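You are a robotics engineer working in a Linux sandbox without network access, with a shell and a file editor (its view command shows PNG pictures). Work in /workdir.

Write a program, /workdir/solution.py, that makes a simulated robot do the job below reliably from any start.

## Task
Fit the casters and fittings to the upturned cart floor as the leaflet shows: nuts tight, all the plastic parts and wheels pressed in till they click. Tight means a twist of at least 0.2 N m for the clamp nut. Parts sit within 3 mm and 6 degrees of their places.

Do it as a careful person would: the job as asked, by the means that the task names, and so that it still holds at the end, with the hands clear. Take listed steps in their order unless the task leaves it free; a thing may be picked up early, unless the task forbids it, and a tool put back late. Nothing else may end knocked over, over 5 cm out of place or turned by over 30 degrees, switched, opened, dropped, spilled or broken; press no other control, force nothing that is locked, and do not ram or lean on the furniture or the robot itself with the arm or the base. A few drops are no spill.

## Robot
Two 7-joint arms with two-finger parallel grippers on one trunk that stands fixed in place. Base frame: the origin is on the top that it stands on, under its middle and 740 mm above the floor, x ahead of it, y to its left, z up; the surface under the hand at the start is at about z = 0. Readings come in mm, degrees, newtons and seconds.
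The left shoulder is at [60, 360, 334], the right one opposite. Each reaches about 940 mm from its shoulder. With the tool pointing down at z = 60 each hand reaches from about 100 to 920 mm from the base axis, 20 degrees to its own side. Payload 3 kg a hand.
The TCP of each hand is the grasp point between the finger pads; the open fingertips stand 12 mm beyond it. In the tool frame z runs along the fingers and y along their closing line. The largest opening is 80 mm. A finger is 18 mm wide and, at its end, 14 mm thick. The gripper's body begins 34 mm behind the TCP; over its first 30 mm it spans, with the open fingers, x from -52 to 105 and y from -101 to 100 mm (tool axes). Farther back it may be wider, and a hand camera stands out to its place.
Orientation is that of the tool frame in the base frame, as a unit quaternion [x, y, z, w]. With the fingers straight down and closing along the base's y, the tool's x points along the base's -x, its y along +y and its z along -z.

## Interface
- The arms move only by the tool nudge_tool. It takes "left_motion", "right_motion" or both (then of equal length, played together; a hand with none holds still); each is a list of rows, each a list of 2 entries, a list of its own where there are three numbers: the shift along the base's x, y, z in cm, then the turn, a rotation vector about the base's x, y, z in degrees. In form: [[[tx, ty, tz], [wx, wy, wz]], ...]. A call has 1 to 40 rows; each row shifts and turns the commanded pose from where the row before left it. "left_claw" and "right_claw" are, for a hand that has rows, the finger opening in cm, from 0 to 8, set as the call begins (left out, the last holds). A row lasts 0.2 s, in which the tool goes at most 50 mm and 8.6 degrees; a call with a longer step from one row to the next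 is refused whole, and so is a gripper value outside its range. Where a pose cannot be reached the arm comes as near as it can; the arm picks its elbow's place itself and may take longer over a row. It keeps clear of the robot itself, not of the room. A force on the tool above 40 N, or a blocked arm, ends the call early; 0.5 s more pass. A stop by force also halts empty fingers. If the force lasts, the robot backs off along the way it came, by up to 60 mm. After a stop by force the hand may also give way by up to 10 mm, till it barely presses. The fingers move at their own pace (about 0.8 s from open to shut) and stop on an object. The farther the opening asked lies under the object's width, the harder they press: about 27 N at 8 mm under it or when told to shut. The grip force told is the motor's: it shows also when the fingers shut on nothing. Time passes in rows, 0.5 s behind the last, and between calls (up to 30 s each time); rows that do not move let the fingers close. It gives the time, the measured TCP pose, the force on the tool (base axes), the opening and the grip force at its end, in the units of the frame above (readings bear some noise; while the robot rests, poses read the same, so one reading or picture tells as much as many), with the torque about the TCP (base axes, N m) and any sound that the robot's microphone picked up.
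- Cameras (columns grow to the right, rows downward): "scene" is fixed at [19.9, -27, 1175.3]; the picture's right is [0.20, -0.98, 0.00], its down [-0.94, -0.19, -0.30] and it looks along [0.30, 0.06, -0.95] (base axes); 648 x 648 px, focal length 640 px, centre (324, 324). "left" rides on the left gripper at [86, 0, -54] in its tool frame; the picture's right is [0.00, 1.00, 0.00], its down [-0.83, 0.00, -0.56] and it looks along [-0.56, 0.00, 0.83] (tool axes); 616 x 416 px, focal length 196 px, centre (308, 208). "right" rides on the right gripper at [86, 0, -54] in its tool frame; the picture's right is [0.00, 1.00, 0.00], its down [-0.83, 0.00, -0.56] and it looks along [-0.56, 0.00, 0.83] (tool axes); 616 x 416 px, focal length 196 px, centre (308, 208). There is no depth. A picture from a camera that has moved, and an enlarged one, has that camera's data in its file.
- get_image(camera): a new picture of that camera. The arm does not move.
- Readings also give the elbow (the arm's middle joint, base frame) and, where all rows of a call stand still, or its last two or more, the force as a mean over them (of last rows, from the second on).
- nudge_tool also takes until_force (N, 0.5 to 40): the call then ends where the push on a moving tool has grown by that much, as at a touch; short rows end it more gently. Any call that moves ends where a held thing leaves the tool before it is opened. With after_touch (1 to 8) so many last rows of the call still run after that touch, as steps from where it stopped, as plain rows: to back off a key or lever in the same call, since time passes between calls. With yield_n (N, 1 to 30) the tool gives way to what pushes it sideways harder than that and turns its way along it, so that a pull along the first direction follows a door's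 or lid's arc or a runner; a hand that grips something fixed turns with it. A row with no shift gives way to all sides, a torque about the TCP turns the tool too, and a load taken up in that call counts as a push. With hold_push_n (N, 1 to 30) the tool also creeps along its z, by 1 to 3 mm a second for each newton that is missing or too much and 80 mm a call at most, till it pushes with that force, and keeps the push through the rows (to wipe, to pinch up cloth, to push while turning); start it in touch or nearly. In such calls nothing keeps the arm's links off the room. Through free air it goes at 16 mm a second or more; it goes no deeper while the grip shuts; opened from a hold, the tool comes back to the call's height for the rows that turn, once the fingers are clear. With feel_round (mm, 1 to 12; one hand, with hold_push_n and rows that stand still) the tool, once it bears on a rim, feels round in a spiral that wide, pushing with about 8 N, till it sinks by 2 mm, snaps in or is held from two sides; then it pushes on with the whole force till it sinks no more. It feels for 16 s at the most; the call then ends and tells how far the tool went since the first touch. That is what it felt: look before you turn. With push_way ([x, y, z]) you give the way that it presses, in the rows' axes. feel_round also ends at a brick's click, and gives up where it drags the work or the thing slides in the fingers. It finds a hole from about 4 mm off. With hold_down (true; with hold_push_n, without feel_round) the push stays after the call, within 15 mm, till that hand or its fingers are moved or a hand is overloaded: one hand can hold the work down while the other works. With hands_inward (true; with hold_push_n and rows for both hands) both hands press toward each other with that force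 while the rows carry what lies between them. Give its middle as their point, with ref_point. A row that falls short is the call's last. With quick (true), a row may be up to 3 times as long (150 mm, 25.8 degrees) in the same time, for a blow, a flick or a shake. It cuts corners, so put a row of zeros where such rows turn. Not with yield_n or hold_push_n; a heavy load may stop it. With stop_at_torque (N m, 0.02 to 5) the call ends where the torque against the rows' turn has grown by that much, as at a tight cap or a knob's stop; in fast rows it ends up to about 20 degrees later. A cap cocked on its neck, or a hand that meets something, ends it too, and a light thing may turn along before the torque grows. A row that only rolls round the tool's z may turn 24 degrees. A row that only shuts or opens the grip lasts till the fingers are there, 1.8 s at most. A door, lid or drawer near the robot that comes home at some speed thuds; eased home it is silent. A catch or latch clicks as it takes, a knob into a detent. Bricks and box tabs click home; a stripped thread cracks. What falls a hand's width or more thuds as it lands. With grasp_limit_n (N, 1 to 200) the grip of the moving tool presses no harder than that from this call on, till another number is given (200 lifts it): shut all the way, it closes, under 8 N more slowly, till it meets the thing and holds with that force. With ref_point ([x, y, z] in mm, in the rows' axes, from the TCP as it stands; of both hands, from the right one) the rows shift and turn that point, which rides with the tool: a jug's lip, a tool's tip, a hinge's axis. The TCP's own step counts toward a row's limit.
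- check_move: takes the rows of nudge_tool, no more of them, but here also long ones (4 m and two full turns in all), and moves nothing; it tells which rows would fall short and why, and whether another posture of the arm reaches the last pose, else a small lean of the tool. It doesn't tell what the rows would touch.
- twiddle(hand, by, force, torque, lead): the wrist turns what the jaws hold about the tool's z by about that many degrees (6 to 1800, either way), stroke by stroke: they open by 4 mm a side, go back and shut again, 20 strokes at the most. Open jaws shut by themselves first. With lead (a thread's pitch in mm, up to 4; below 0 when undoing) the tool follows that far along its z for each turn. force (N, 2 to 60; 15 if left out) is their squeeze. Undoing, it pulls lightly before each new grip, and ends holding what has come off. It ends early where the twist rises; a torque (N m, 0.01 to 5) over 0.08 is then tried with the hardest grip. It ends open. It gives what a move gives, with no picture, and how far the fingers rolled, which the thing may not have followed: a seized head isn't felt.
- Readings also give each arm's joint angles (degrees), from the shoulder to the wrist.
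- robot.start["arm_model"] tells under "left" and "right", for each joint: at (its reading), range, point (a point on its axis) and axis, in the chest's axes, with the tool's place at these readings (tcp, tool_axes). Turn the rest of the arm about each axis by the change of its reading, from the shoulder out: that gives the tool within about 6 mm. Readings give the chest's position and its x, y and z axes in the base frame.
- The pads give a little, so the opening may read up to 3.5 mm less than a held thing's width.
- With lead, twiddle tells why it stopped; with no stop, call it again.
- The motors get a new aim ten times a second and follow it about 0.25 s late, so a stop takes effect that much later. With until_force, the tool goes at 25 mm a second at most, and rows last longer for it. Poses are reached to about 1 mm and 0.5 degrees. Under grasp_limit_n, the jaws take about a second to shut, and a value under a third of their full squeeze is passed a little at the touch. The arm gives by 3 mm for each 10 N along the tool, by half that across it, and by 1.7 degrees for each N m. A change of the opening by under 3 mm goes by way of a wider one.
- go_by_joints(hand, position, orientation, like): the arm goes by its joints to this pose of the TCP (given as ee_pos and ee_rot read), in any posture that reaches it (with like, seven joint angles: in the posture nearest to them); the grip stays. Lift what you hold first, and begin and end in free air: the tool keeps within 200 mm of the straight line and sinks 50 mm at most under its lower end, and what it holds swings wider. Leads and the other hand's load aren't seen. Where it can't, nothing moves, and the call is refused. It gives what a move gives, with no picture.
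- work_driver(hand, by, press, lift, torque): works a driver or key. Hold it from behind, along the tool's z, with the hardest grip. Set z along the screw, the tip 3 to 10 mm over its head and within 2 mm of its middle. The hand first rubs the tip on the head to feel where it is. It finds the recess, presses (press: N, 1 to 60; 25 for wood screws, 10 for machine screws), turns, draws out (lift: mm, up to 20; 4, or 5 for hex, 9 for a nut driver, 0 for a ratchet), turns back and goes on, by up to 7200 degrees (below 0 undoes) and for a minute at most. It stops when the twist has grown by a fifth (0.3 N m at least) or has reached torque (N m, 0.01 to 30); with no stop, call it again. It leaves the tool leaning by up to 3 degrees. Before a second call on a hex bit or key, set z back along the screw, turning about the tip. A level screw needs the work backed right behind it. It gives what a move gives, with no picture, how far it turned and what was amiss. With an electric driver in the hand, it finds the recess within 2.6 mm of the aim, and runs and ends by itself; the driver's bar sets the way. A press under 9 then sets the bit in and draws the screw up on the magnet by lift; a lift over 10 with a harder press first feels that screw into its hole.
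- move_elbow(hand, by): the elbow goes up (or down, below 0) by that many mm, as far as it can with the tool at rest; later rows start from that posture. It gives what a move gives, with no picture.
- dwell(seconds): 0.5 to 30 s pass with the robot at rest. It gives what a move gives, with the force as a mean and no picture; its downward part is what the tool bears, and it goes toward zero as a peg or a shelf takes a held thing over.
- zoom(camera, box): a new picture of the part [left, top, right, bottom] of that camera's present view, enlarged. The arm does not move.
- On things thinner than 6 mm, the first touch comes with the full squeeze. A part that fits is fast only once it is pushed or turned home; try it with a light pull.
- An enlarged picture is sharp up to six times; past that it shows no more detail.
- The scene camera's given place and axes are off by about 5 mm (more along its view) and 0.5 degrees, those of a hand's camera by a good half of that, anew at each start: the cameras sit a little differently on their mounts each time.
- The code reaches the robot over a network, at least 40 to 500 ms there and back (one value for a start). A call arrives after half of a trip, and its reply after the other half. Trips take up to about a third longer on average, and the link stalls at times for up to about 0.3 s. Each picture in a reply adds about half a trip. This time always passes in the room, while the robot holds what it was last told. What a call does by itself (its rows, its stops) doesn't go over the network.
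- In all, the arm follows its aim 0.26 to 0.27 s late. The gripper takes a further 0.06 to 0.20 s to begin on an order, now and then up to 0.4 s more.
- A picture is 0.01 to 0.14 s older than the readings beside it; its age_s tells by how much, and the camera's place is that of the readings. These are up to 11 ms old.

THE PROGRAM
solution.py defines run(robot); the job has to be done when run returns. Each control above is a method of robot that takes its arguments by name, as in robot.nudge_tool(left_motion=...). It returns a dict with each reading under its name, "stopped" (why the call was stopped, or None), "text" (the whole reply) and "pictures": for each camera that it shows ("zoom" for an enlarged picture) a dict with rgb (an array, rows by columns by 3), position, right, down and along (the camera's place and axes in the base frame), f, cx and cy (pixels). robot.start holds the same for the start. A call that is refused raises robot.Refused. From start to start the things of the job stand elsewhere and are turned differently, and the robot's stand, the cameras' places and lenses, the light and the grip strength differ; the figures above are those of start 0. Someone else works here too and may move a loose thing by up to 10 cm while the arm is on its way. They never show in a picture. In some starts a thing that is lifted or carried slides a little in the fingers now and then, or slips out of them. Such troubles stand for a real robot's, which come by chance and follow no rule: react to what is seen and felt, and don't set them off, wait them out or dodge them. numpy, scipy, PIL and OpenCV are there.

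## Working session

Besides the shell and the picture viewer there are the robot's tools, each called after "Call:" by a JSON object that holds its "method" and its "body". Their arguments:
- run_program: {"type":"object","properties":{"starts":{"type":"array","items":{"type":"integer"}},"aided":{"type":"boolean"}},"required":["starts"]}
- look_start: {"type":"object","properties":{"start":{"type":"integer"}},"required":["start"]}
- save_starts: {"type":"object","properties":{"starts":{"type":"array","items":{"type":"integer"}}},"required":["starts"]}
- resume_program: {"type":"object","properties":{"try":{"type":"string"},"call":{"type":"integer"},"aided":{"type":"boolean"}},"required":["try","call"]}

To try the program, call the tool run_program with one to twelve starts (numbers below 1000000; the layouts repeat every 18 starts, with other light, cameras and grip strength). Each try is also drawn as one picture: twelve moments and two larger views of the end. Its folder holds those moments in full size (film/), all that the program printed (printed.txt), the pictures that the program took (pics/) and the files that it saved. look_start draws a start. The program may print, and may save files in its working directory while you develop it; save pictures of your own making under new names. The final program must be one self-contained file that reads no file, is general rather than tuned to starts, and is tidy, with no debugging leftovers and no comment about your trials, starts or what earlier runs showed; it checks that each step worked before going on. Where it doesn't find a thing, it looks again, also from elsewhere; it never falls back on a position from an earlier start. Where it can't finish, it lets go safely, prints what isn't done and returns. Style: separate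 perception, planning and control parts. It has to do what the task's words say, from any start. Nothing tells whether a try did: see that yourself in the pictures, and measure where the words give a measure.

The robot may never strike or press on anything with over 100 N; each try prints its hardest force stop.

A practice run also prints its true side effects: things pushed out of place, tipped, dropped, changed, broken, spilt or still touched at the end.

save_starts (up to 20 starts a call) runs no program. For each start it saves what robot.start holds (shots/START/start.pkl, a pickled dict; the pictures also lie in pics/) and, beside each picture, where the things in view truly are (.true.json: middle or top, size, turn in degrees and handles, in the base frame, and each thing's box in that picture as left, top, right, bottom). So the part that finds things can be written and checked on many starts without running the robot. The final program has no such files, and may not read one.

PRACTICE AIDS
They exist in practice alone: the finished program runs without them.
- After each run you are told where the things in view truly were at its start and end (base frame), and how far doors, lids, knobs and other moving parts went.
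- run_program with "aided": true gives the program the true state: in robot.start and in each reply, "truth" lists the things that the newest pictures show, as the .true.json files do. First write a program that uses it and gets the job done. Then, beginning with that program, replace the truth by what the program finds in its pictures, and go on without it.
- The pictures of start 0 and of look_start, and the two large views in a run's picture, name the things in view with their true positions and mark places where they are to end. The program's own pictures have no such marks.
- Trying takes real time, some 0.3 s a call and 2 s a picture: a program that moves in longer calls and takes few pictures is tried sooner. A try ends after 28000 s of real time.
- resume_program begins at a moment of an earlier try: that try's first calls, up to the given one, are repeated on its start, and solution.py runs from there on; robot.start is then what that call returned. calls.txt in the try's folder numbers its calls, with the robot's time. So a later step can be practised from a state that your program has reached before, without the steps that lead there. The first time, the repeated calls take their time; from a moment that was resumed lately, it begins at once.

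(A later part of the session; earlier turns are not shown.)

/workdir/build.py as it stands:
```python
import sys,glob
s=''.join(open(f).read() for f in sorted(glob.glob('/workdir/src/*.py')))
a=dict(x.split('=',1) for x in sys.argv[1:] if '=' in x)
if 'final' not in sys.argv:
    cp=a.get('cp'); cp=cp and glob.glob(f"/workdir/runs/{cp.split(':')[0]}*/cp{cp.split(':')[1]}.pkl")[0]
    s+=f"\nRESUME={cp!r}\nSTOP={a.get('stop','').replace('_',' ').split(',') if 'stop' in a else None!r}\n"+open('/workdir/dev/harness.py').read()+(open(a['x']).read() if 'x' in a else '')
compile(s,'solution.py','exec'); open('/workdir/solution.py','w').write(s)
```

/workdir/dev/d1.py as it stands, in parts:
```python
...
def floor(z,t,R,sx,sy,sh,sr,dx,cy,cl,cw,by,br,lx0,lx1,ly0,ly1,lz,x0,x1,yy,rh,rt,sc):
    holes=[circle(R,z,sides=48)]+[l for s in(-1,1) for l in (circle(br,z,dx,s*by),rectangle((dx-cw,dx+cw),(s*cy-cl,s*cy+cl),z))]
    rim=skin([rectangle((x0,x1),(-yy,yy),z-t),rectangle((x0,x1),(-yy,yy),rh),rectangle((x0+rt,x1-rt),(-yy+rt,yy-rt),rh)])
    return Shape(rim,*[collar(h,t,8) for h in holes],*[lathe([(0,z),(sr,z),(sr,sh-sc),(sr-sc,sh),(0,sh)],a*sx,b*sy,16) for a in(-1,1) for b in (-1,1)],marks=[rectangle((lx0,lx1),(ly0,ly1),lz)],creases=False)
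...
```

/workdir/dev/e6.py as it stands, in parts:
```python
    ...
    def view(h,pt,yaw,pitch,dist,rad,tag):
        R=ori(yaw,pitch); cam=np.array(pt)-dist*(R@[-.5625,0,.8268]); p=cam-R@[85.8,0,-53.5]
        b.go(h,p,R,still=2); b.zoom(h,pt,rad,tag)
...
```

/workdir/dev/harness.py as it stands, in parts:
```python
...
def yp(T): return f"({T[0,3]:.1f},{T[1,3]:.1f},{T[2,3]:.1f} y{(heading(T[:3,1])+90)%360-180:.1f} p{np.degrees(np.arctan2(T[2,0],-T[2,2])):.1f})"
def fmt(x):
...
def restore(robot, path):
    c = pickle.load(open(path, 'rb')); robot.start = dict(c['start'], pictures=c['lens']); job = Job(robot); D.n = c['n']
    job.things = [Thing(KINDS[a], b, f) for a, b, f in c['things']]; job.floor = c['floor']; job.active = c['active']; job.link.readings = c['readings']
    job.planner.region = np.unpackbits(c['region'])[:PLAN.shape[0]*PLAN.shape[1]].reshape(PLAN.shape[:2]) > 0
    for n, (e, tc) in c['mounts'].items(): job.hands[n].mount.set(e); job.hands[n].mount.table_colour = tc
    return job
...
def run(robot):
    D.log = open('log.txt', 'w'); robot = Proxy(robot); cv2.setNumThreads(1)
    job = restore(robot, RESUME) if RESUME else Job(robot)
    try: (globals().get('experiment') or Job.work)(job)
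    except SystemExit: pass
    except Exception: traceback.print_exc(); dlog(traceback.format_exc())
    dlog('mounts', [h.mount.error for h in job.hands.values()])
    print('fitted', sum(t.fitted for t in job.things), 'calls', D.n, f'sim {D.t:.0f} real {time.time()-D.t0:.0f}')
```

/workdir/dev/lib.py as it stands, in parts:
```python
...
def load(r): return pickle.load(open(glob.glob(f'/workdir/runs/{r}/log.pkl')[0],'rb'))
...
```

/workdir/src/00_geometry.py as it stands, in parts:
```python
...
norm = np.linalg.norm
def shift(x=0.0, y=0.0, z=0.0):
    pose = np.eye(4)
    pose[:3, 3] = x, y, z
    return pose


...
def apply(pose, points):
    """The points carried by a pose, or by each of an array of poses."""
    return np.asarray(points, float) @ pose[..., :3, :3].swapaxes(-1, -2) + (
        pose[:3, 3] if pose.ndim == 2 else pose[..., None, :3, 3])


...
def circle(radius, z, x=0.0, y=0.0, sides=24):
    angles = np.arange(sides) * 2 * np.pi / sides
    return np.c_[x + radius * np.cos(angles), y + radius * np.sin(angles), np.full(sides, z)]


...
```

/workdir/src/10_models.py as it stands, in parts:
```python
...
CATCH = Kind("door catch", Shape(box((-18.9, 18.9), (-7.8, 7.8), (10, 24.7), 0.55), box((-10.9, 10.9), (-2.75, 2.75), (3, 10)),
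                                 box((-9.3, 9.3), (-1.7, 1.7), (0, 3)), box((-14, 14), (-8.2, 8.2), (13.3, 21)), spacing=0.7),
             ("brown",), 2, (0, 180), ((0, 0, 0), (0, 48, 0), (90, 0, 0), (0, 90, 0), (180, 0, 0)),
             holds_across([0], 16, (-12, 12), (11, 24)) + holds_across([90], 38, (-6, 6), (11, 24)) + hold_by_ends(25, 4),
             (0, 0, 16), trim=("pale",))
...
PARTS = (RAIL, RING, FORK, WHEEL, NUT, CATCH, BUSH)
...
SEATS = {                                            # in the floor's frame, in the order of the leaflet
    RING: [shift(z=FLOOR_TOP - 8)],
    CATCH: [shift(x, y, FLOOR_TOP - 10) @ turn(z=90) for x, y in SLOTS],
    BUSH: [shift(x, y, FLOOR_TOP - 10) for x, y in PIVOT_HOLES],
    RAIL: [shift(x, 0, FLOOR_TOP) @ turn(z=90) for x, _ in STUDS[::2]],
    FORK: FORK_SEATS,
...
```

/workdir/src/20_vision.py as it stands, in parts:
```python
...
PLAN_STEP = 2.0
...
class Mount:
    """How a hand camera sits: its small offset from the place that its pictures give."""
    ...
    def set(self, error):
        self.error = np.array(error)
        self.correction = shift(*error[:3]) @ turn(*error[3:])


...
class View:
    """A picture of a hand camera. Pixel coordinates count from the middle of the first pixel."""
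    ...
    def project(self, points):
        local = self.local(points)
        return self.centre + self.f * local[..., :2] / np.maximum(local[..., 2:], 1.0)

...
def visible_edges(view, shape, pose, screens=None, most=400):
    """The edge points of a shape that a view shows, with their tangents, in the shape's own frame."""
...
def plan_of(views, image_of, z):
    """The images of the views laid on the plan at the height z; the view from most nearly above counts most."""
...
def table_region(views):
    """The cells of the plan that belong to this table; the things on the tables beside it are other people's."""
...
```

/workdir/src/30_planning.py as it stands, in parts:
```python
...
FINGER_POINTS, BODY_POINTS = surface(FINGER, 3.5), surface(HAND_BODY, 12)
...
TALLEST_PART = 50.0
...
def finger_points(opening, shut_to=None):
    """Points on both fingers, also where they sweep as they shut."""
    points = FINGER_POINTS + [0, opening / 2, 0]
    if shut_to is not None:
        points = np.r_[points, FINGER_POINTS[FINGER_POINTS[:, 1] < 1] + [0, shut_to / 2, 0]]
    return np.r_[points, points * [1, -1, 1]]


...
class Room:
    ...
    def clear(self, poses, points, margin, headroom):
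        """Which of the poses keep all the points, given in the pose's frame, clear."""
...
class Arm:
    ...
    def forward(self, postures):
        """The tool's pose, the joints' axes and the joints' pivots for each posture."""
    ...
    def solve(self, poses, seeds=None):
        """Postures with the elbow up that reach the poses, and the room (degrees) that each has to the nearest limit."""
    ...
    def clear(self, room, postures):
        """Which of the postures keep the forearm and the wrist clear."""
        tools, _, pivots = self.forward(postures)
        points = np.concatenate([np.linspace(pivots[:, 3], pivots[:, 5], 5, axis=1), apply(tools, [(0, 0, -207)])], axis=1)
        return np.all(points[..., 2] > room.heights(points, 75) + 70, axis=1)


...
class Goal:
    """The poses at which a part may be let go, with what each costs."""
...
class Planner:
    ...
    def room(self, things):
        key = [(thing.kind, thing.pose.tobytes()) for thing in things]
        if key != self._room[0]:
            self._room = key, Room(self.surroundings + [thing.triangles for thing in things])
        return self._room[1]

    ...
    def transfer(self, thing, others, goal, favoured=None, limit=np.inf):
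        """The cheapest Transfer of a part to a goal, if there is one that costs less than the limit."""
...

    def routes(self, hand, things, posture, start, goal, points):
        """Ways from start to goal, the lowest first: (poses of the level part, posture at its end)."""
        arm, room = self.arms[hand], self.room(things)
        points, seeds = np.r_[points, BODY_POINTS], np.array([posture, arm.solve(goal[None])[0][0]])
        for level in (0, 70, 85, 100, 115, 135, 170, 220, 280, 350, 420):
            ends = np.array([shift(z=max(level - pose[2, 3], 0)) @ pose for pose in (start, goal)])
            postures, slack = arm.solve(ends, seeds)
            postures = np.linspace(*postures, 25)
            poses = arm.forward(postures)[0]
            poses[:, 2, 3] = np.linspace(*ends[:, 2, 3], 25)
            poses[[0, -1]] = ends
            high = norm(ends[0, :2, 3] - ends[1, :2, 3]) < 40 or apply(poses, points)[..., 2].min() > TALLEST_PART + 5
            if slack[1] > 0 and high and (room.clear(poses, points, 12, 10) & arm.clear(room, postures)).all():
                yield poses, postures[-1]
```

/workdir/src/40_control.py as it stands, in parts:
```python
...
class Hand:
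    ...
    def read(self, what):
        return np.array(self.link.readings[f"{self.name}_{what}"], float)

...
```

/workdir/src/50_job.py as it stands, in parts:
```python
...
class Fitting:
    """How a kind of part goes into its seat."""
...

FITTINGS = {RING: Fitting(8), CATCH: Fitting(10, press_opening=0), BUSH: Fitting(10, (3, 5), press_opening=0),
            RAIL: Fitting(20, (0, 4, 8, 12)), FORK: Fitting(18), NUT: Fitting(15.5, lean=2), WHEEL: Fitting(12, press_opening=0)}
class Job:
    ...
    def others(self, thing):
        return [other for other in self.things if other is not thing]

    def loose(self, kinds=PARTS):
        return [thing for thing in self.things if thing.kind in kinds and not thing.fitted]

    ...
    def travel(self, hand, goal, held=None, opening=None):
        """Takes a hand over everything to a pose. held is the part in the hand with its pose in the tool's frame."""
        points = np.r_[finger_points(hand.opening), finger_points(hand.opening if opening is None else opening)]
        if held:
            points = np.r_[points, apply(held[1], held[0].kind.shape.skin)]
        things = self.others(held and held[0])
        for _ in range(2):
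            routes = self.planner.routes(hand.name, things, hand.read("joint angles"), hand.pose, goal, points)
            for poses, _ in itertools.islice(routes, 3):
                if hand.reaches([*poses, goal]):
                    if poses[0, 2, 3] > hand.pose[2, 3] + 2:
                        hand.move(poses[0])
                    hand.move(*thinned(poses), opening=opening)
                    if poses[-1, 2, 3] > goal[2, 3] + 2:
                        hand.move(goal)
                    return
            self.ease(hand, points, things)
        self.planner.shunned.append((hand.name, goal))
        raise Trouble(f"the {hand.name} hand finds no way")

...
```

```bash
cd /workdir && export OMP_NUM_THREADS=1 OPENBLAS_NUM_THREADS=1 && cat dev/lib.py && cat > dev/cpl.py <<'E'
# load the dev build offline with a checkpoint:  from cpl import *; job=cp('014_start2',107)
import subprocess,glob,pickle,types,sys
_s=''.join(open(f).read() for f in sorted(glob.glob('/workdir/src/*.py')))+"\nRESUME=None\nSTOP=None\n"+open('/workdir/dev/harness.py').read()
exec(compile(_s,'sol','exec'),globals())
def dlog(*a): print(*a)
def rd(run): return glob.glob(f'/workdir/runs/{run}*')[0]
def cp(run,n): return restore(types.SimpleNamespace(), f'{rd(run)}/cp{n}.pkl')
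def vw(run,n,mount=None):
    p,e,tc,o=pickle.load(open(f'{rd(run)}/v{n}.pkl','rb')); m=mount or Mount()
    if not mount: m.set(e); m.table_colour=tc
    return View(p,m,o)
def draw(view,items,scale=1):
    im=cv2.resize(view.rgb,None,fx=scale,fy=scale,interpolation=cv2.INTER_CUBIC)
    for (shape,pose),c in zip(items,itertools.cycle([(255,0,0),(0,200,0),(0,0,255),(255,0,255)])):
        for x,y in (view.project(apply(pose,visible_edges(view,shape,pose)[0]))+.5)*scale-.5: cv2.circle(im,(int(round(x)),int(round(y))),0 if scale==1 else 1,c,-1)
    return im
def show(ims,cols=2,name='a'):
    h=max(i.shape[0] for i in ims); w=max(i.shape[1] for i in ims); rows=-(-len(ims)//cols); out=np.zeros((rows*h,cols*w,3),np.uint8)
    for k,i in enumerate(ims): out[k//cols*h:k//cols*h+i.shape[0],k%cols*w:k%cols*w+i.shape[1]]=i
    cv2.imwrite(f'/workdir/view/{name}.png',out[...,::-1])
E
cat > dev/t1.py <<'E'
from cpl import *
job=cp('014',107); pl=job.planner; kind=CATCH; seat=job.floor@SEATS[CATCH][1]; f=FITTINGS[kind]
goal = Goal(np.array([seat @ like for like in kind.likes]), np.zeros(2), 56, True)
t=job.loose([CATCH])[0]; plan=pl.transfer(t,job.others(t),goal,'right'); print(fmt(plan), yp(t.pose@plan.grip))
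g=shift(z=60)@t.pose@plan.grip; arm=pl.arms['left']; room=pl.room(job.things); start=job.hands['left'].pose
points=np.r_[finger_points(80),BODY_POINTS]; seeds=np.array([job.hands['left'].read('joint angles'),arm.solve(g[None])[0][0]]); print(seeds)
for level in (0,100,170,220,280,350,420):
    ends = np.array([shift(z=max(level - pose[2, 3], 0)) @ pose for pose in (start, g)])
    postures, slack = arm.solve(ends, seeds); postures = np.linspace(*postures, 25); poses = arm.forward(postures)[0]; poses[:, 2, 3] = np.linspace(*ends[:, 2, 3], 25)
    print(level,slack,room.clear(poses,points,12,10)*1,arm.clear(room,postures)*1)
print(poses[:,:2,3].T.round())
print([fmt(t) for t in job.things if t.kind not in PARTS])
E
cd dev && python t1.py
```

```text
import pickle,sys,glob,time,os
for _f in sorted(glob.glob('/workdir/src/*.py')): exec(compile(open(_f).read(),_f,'exec'))
np.set_printoptions(precision=2,suppress=True,linewidth=200)
def load(r): return pickle.load(open(glob.glob(f'/workdir/runs/{r}/log.pkl')[0],'rb'))
def overlay(v,items,k=1,im=None):
    im=cv2.resize(v.rgb if im is None else im,None,fx=k,fy=k,interpolation=cv2.INTER_CUBIC)
    for S,pose in items:
        pts,_=visible_edges(v,S,pose,None,int(500*k))
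        for p in (v.project(apply(pose,pts))+.5)*k-.5: cv2.circle(im,tuple((p*8).round().astype(int)),5,(0,255,0),-1,shift=3)
    return im
def save(ims,cols,name='a'):
    h=max(i.shape[0] for i in ims); w=max(i.shape[1] for i in ims); rows=-(-len(ims)//cols)
    O=np.zeros((h*rows,w*cols,3),np.uint8)
    for k,i in enumerate(ims): O[h*(k//cols):h*(k//cols)+i.shape[0],w*(k%cols):w*(k%cols)+i.shape[1]]=i
    cv2.imwrite(f'/workdir/view/{name}.png',O[...,::-1])
def classes(v):
    col=dict(table=(40,70,160),pale=(255,255,255),black=(70,70,70),tyre=(120,0,60),brown=(255,90,0),wood=(0,170,0),yellow=(255,255,0))
    return np.clip(sum(v.colours[k][...,None]*np.array(c) for k,c in col.items()),0,255).astype(np.uint8)
<left c24 w38 p6.0,6.0 o0 to(310.8,59.7,33.7 y0.2 p10.0)> (277.3,-424.2,26.7 y174.9 p10.0)
[[ -39.2   -25.1   -15.3   142.5    -7.4    61.9     5.2 ]
 [  77.11   72.58   -1.63   38.83   -8.7    65.65 -105.04]]
0 [31.31 26.42] [1 1 1 1 1 1 1 1 1 1 1 0 0 0 0 0 0 0 0 1 1 1 1 1 1] [1 1 1 1 1 1 1 1 1 1 1 1 1 1 1 1 1 1 1 1 1 1 1 1 1]
100 [31.31 28.09] [1 1 1 1 1 1 1 1 1 1 1 0 0 0 0 0 0 0 0 1 1 1 1 1 1] [1 1 1 1 1 1 1 1 1 1 1 1 1 1 1 1 1 1 1 1 1 1 1 1 1]
170 [31.31 33.69] [1 1 1 1 1 1 1 1 1 1 1 1 0 0 0 0 0 0 1 1 1 1 1 1 1] [1 1 1 1 1 1 1 1 1 1 1 1 1 1 1 1 1 1 1 1 1 1 1 1 1]
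220 [31.31 25.4 ] [1 1 1 1 1 1 1 1 1 1 1 1 0 0 1 1 1 0 1 1 1 1 1 1 1] [1 1 1 1 1 1 1 1 1 1 1 1 1 1 1 1 1 1 1 1 1 1 1 1 1]
280 [31.31 -1.  ] [1 1 1 1 1 1 1 1 1 1 1 1 1 1 1 1 1 1 1 1 1 1 1 1 1] [1 1 1 1 1 1 1 1 1 1 1 1 1 1 1 1 1 1 1 1 1 1 1 1 1]
350 [32.46 -1.  ] [1 1 1 1 1 1 1 1 1 1 1 1 1 1 1 1 1 1 1 1 1 1 1 1 1] [1 1 1 1 1 1 1 1 1 1 1 1 1 1 1 1 1 1 1 1 1 1 1 1 1]
420 [41.06 -1.  ] [1 1 1 1 1 1 1 1 1 1 1 1 1 1 1 1 1 1 1 1 1 1 1 1 1] [1 1 1 1 1 1 1 1 1 1 1 1 1 1 1 1 1 1 1 1 1 1 1 1 1]
[[ 292.  334.  377.  420.  462.  503.  541.  576.  608.  635.  657.  673.  684.  687.  684.  673.  655.  630.  597.  557.  510.  456.  397.  333.  265.]
 [ 700.  691.  678.  660.  636.  606.  571.  531.  486.  437.  383.  325.  265.  203.  139.   74.   10.  -53. -114. -171. -225. -274. -317. -353. -383.]]
['arm foot@[ 21. 360. 150.]L0', 'arm foot@[  21. -360.  150.]L0', 'post@[  0.   0. 150.]L0', 'cart floor@[413.8  96.   26. ]L0', 'battens@[414.2  96.    7. ]L0', 'leaflet@[668.8  96.4 131. ]L0', 'block@[ 461.6 -271.9    8. ]L0', 'strips@[ 278.6 -216.9    4. ]L0', 'carton@[717.6 535.1  55. ]L0']
```

```bash
cd /workdir && export OMP_NUM_THREADS=1 OPENBLAS_NUM_THREADS=1 && python - <<'E'
p='/workdir/src/30_planning.py'; s=open(p).read()
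a=s.index('    def routes(self')
s=s[:a]+'''    def routes(self, hand, things, posture, start, goal, points):
        """Ways over everything from above start to above goal, the lowest first.

        They lie between the straight line and the arc that the tool makes when all the joints turn evenly.
        """
        arm, room = self.arms[hand], self.room(things)
        points, seeds = np.r_[points, BODY_POINTS], np.array([posture, arm.solve(goal[None])[0][0]])
        for level, straightness in itertools.product((0, 70, 85, 100, 115, 135, 170, 220, 280, 350, 420), (0.7, 0.3, 0)):
            ends = np.array([shift(z=max(level - pose[2, 3], 0)) @ pose for pose in (start, goal)])
            postures = np.linspace(*arm.solve(ends, seeds)[0], 25)
            poses = arm.forward(postures)[0]
            poses[:, :3, 3] += (np.linspace(*ends[:, :3, 3], 25) - poses[:, :3, 3]) * [straightness, straightness, 1]
            poses[[0, -1]] = ends
            high = norm(ends[0, :2, 3] - ends[1, :2, 3]) < 40 or apply(poses, points)[..., 2].min() > TALLEST_PART + 5
            if high and room.clear(poses, points, 12, 10).all():
                postures, slack = arm.solve(poses, postures)
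                if slack[1:].min() > 0 and arm.clear(room, postures).all():
                    yield poses
'''
open(p,'w').write(s)
p='/workdir/src/50_job.py'; s=open(p).read()
s=s.replace("for poses, _ in itertools.islice(routes, 3):","for poses in itertools.islice(routes, 5):")
s=s.replace("CATCH: Fitting(10, press_opening=0)","CATCH: Fitting(10)")
open(p,'w').write(s)
E
python build.py cp=014_start2:107
```

```text
(no output)
```

Call:
{"method": "resume_program", "body": {"try": "014_start2", "call": 107}}

```text
start 2: the program ran to its end; ended at 209 s after 16 calls; force stops 0; side effects: none; picture: runs/015_start2/film.png
truly, at the start (base frame, mm): axle rail middle [391.0, 520.0, 7.0], turned -90.0 degrees; axle rail middle [547.0, 497.0, 7.0], turned -109.0 degrees; caster fork middle [195.0, 193.0, 20.0], turned -102.0 degrees; caster fork middle [311.0, 266.0, 20.0], turned -75.0 degrees; caster fork middle [435.0, 293.0, 20.0], turned -44.0 degrees; caster fork middle [240.0, 428.0, 20.0], turned 106.0 degrees; canister ring middle [483.0, -98.0, 14.0], turned -91.0 degrees; door catch middle [370.0, -125.0, 13.0], turned -8.0 degrees; door catch middle [279.0, -424.0, 13.0], turned 81.0 degrees; pivot bush middle [453.0, -183.0, 12.0], turned 11.0 degrees; pivot bush middle [338.0, -404.0, 12.0], turned -143.0 degrees; clamp nut middle [158.0, -5.0, 11.0], turned 60.0 degrees; clamp nut middle [221.0, 131.0, 11.0], turned -58.0 degrees; clamp nut middle [359.0, -294.0, 11.0], turned 88.0 degrees; clamp nut middle [567.0, -212.0, 11.0], turned -2.0 degrees; small wheel middle [141.0, -150.0, 25.0], turned 10.0 degrees
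truly, at the end (base frame, mm): axle rail middle [391.0, 520.0, 7.0], turned -90.0 degrees; axle rail middle [547.0, 497.0, 7.0], turned -109.0 degrees; caster fork middle [195.0, 193.0, 20.0], turned -102.0 degrees; caster fork middle [311.0, 266.0, 20.0], turned -75.0 degrees; caster fork middle [435.0, 293.0, 20.0], turned -44.0 degrees; caster fork middle [240.0, 428.0, 20.0], turned 106.0 degrees; canister ring middle [427.0, 96.0, 23.0], turned -31.0 degrees; door catch middle [309.0, 132.0, 20.0], turned -90.0 degrees; door catch middle [279.0, -424.0, 13.0], turned 81.0 degrees; pivot bush middle [453.0, -183.0, 12.0], turned 11.0 degrees; pivot bush middle [338.0, -404.0, 12.0], turned -143.0 degrees; clamp nut middle [158.0, -5.0, 11.0], turned 60.0 degrees; clamp nut middle [221.0, 131.0, 11.0], turned -58.0 degrees; clamp nut middle [359.0, -294.0, 11.0], turned 88.0 degrees; clamp nut middle [567.0, -212.0, 11.0], turned -2.0 degrees; small wheel middle [141.0, -150.0, 25.0], turned 10.0 degrees
Traceback (most recent call last):
  File "solution.py", line 1763, in run
    try: (globals().get('experiment') or Job.work)(job)
         ~~~~~~~~~~~~~~~~~~~~~~~~~~~~~~~~~~~~~~~~~^^^^^
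  File "solution.py", line 1666, in work
    self.advance(kind, self.floor @ seat)
    ~~~~~~~~~~~~^^^^^^^^^^^^^^^^^^^^^^^^^
  File "solution.py", line 1744, in _adv
    return _advance(s, kind, seat)
  File "solution.py", line 1650, in advance
    return self.fit(thing, plan, seat) if final else self.set_aside(thing, plan)
           ~~~~~~~~^^^^^^^^^^^^^^^^^^^
  File "solution.py", line 1697, in g
    try: r = f(*a, **k)
             ~^^^^^^^^^
  File "solution.py", line 1600, in fit
    in_hand = self.pick(thing, plan)
  File "solution.py", line 1697, in g
    try: r = f(*a, **k)
             ~^^^^^^^^^
  File "solution.py", line 1534, in pick
    self.travel(hand, shift(z=HOVER) @ thing.pose @ plan.grip, opening=80)
    ~~~~~~~~~~~^^^^^^^^^^^^^^^^^^^^^^^^^^^^^^^^^^^^^^^^^^^^^^^^^^^^^^^^^^^
  File "solution.py", line 1428, in travel
    raise Trouble(f"the {hand.name} hand finds no way")
<run_path>.Trouble: the left hand finds no way
fitted 2 calls 123 sim 209 real 111
```

```bash
cd /workdir && export OMP_NUM_THREADS=1 OPENBLAS_NUM_THREADS=1 && W=420 ./L 015 108 | head -12; python - <<'E'
p='/workdir/dev/harness.py'; s=open(p).read()
s=s.replace("except Exception: traceback.print_exc(); dlog(traceback.format_exc())","except Exception as e: print('EXC', repr(e)); dlog(traceback.format_exc())")
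open(p,'w').write(s)
E
```

```text
[109 t200] r 24 [ -17.5 -832.4 250.6] {claw: 8.0} (291.5,-698.3,337.9 y-54.8 p0.4) F [-0.2, -0.3, 0.2] M [0.0, 0.04, -0.01] w 79.9 
[110 t200] check left left hand would fall short: row 25, 26 (row 25: the arm would meet the other arm; short by 9.0 mm and 2.0 degrees; no clear posture reaches the last pose from here; it does with the tool turned by [-23.0, -19.0, -4.0] degrees about the base axes)
[111 t200] check left left hand would fall short: row 25, 26 (row 25: the arm would meet the other arm; short by 9.0 mm and 2.0 degrees; no clear posture reaches the last pose from here; it does with the tool turned by [-23.0, -19.0, -4.0] degrees about the base axes)
[112 t200] check left left hand would fall short: row 25, 26 (row 25: the arm would meet the other arm; short by 9.0 mm and 2.0 degrees; no clear posture reaches the last pose from here; it does with the tool turned by [-23.0, -19.0, -4.0] degrees about the base axes)
[113 t200] check left left hand would fall short: row 25, 26 (row 25: the arm would meet the other arm; short by 15.0 mm and 3.0 degrees; no clear posture reaches the last pose from here; it does with the tool turned by [-23.0, -19.0, -4.0] degrees about the base axes)
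[114 t200] check left left hand would fall short: row 25, 26 (row 25: the arm would meet the other arm; short by 18.0 mm and 4.0 degrees; no clear posture reaches the last pose from here; it does with the tool turned by [-23.0, -19.0, -4.0] degrees about the base axes)
[114 t200] > ease left,.,.
[115 t203] l 1 [0. 0. 0.] (292.1,699.9,339.4 y54.8 p-0.3) F [0.2, -0.2, -0.1] M [-0.02, 0.0, 0.01] w 80.3 
[116 t205] go_by l 0 {hand: left} (292.2,699.9,339.7 y54.8 p-0.3) F [-0.1, -0.5, 0.3] M [-0.01, -0.01, 0.02] w 80.3 
[117 t205] check left left hand would fall short: row 25, 26 (row 25: the arm would meet the other arm; short by 6.0 mm and 1.0 degrees; no clear posture reaches the last pose from here; it does with the tool turned by [-23.0, -19.0, -4.0] degrees about the base axes)
[118 t205] check left left hand would fall short: row 25, 26 (row 25: the arm would meet the other arm; short by 6.0 mm and 1.0 degrees; no clear posture reaches the last pose from here; it does with the tool turned by [-23.0, -19.0, -4.0] degrees about the base axes)
[119 t205] check left left hand would fall short: row 25, 26 (row 25: the arm would meet the other arm; short by 6.0 mm and 1.0 degrees; no clear posture reaches the last pose from here; it does with the tool turned by [-23.0, -19.0, -4.0] degrees about the base axes)
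```

```bash
cd /workdir && python -c "
import cv2,numpy as np,glob
ims=[cv2.resize(cv2.imread(sorted(glob.glob(f'shots/{s}/pics/*scene.png'))[0]),(430,430),interpolation=cv2.INTER_AREA) for s in (0,3,6,9,12,14)]
cv2.imwrite('view/a.png',np.vstack([np.hstack(ims[:3]),np.hstack(ims[3:])]))"; ls runs/015_start2 runs/015_start2/film
```

```text
runs/015_start2:
calls.txt
cp107.pkl
film
film.png
log.txt
pics
printed.txt
solution.py

runs/015_start2/film:
00_92s.png
01_100s.png
02_113s.png
03_120s.png
04_127s.png
05_135s.png
06_150s.png
07_159s.png
08_168s.png
09_179s.png
10_201s.png
11_209s.png
```

View /workdir/view/a.png

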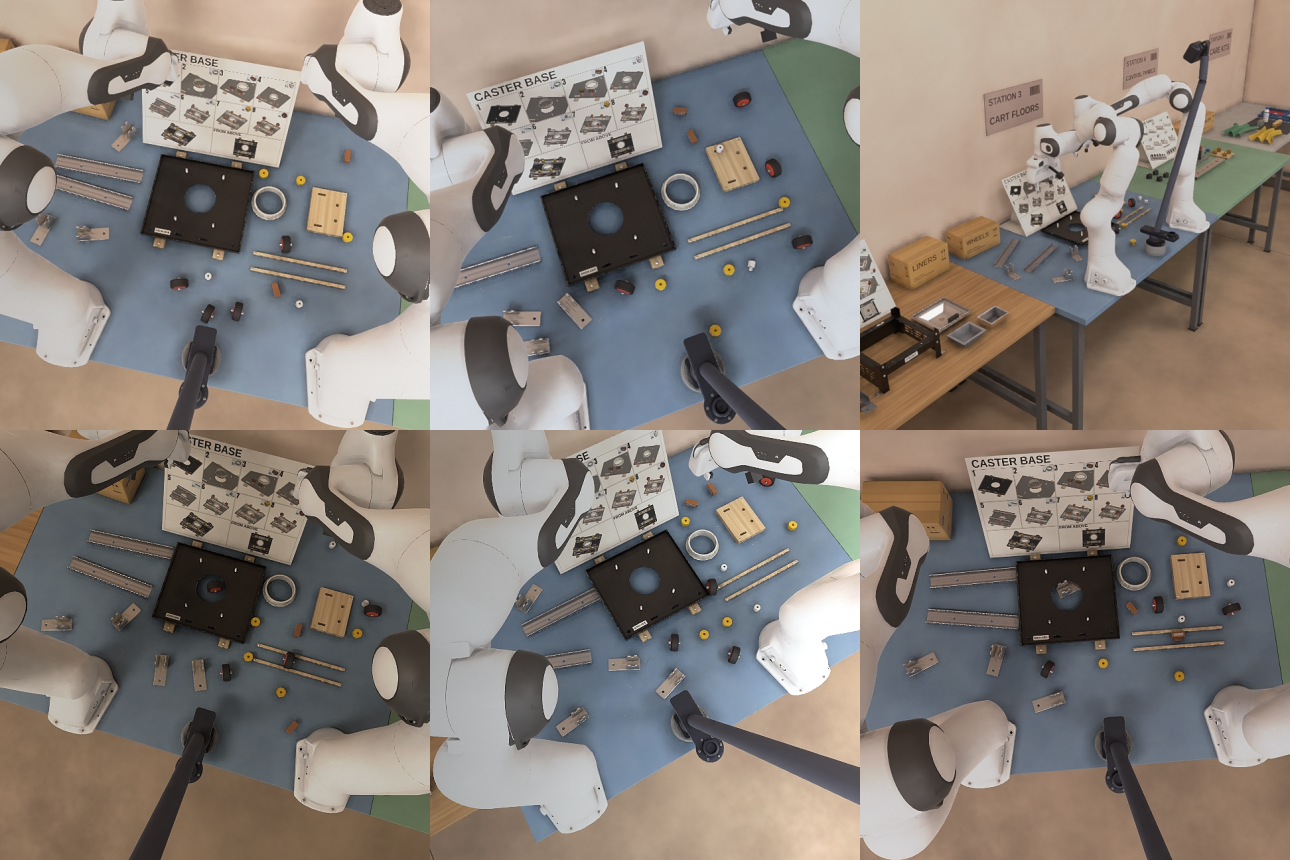

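View /workdir/runs/014_start2/film.png

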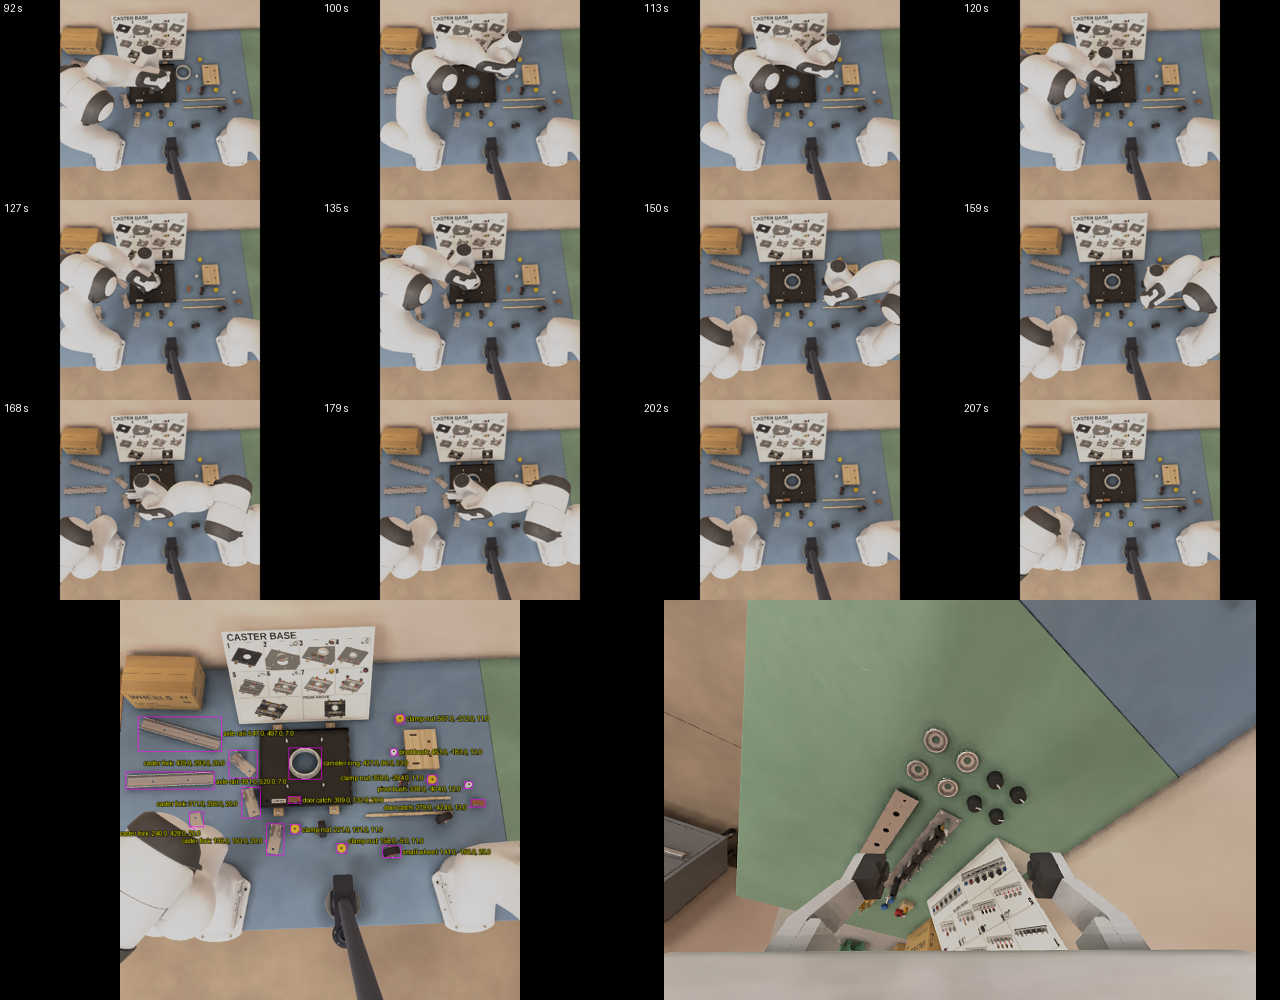

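```bash
cd /workdir && export OMP_NUM_THREADS=1 OPENBLAS_NUM_THREADS=1 && cat dev/c6.py | head -30; cat > dev/t2.py <<'E'
from cpl import *
PLAN = np.stack(np.meshgrid(np.arange(-20, 900, PLAN_STEP), np.arange(-880, 880, PLAN_STEP), indexing="ij"), axis=-1)
import cpl; cpl.PLAN=PLAN
for run in ('011_start2','011_start16'):
    vs=[vw(run,n) for n in (3,4,6,7,9,10,12,13)]
    r=table_region(vs); c=PLAN[r]; print(c.min(0),c.max(0))
ims=[np.dstack([plan_of(vs,lambda v:v.rgb[...,k],0) for k in range(3)]).astype(np.uint8)[::-1,::-1]]
show(ims,1)
E
cd dev; python t2.py
```

```text
exec(open('dev/lib.py').read())
cv2.setNumThreads(1)
NM={'axle rail':RAIL,'caster fork':FORK,'canister ring':RING,'door catch':CATCH,'pivot bush':BUSH,'clamp nut':NUT,'small wheel':WHEEL}
import json
def truth(s,L):
    T={}
    for c in ('scene','left','right'):
        for t in json.load(open(f'shots/{s}/pics/000_{c}.true.json'))['things']: T[(t['name'],tuple(t['centre']))]=t
    for t in L[-1]: T[(t['name'],tuple(t['centre']))]=t
    return list(T.values())
if __name__=='__main__':
  for s in map(int,sys.argv[1:]):
    L=load(f'00[89]_start{s}'); M={h:Mount() for h in HANDS}; V=[View(p,M[p['cam']],80) for p in L[:-1]]; TR=truth(s,L)
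    t=time.time(); region=table_region(V); known=find_station(V,region); out=[]
    fl=[k for k in known if k.kind is FLOOR][0]; F=calibrate(V,fl.pose)
    for k in known:
        if k.kind in(FLOOR,BATTENS): k.pose=F
    for kind in PARTS:
        f=find_parts(V,known,kind,kind.count,region); known+=[th for _,th in f[:kind.count]]
        o=[]
        for i,(q,th) in enumerate(f):
            d=min([norm(th.middle[:2]-x['centre'][:2]) for x in TR if NM.get(x['name']) is kind],default=999)
            o.append(('/' if i==kind.count else '')+f"{q*100:.0f}"+('' if i>=kind.count and d>8 else (f"L{kind.lie(th.pose)}" if kind.lie(th.pose) else '')+('' if d<4 or (d>30 and kind is WHEEL and q>.5) else f"?{d:.0f}@{th.middle[0]:.0f},{th.middle[1]:.0f}")))
        out.append(kind.name.split()[-1]+' '+' '.join(o))
    print(s,len(known)-19,' | '.join(out),f'{time.time()-t:.0f}s',flush=True)
    pickle.dump([(k.kind.name,k.pose) for k in known],open(f'dev/stock{s}.pkl','wb'))
    save([overlay(V[i],[(t.kind.shape,t.pose) for t in known if t.kind in PARTS],1.3) for i in (0,1,4,5)],2,f's{s}')
[  26. -490.] [768. 678.]
[  34. -586.] [766. 576.]
```

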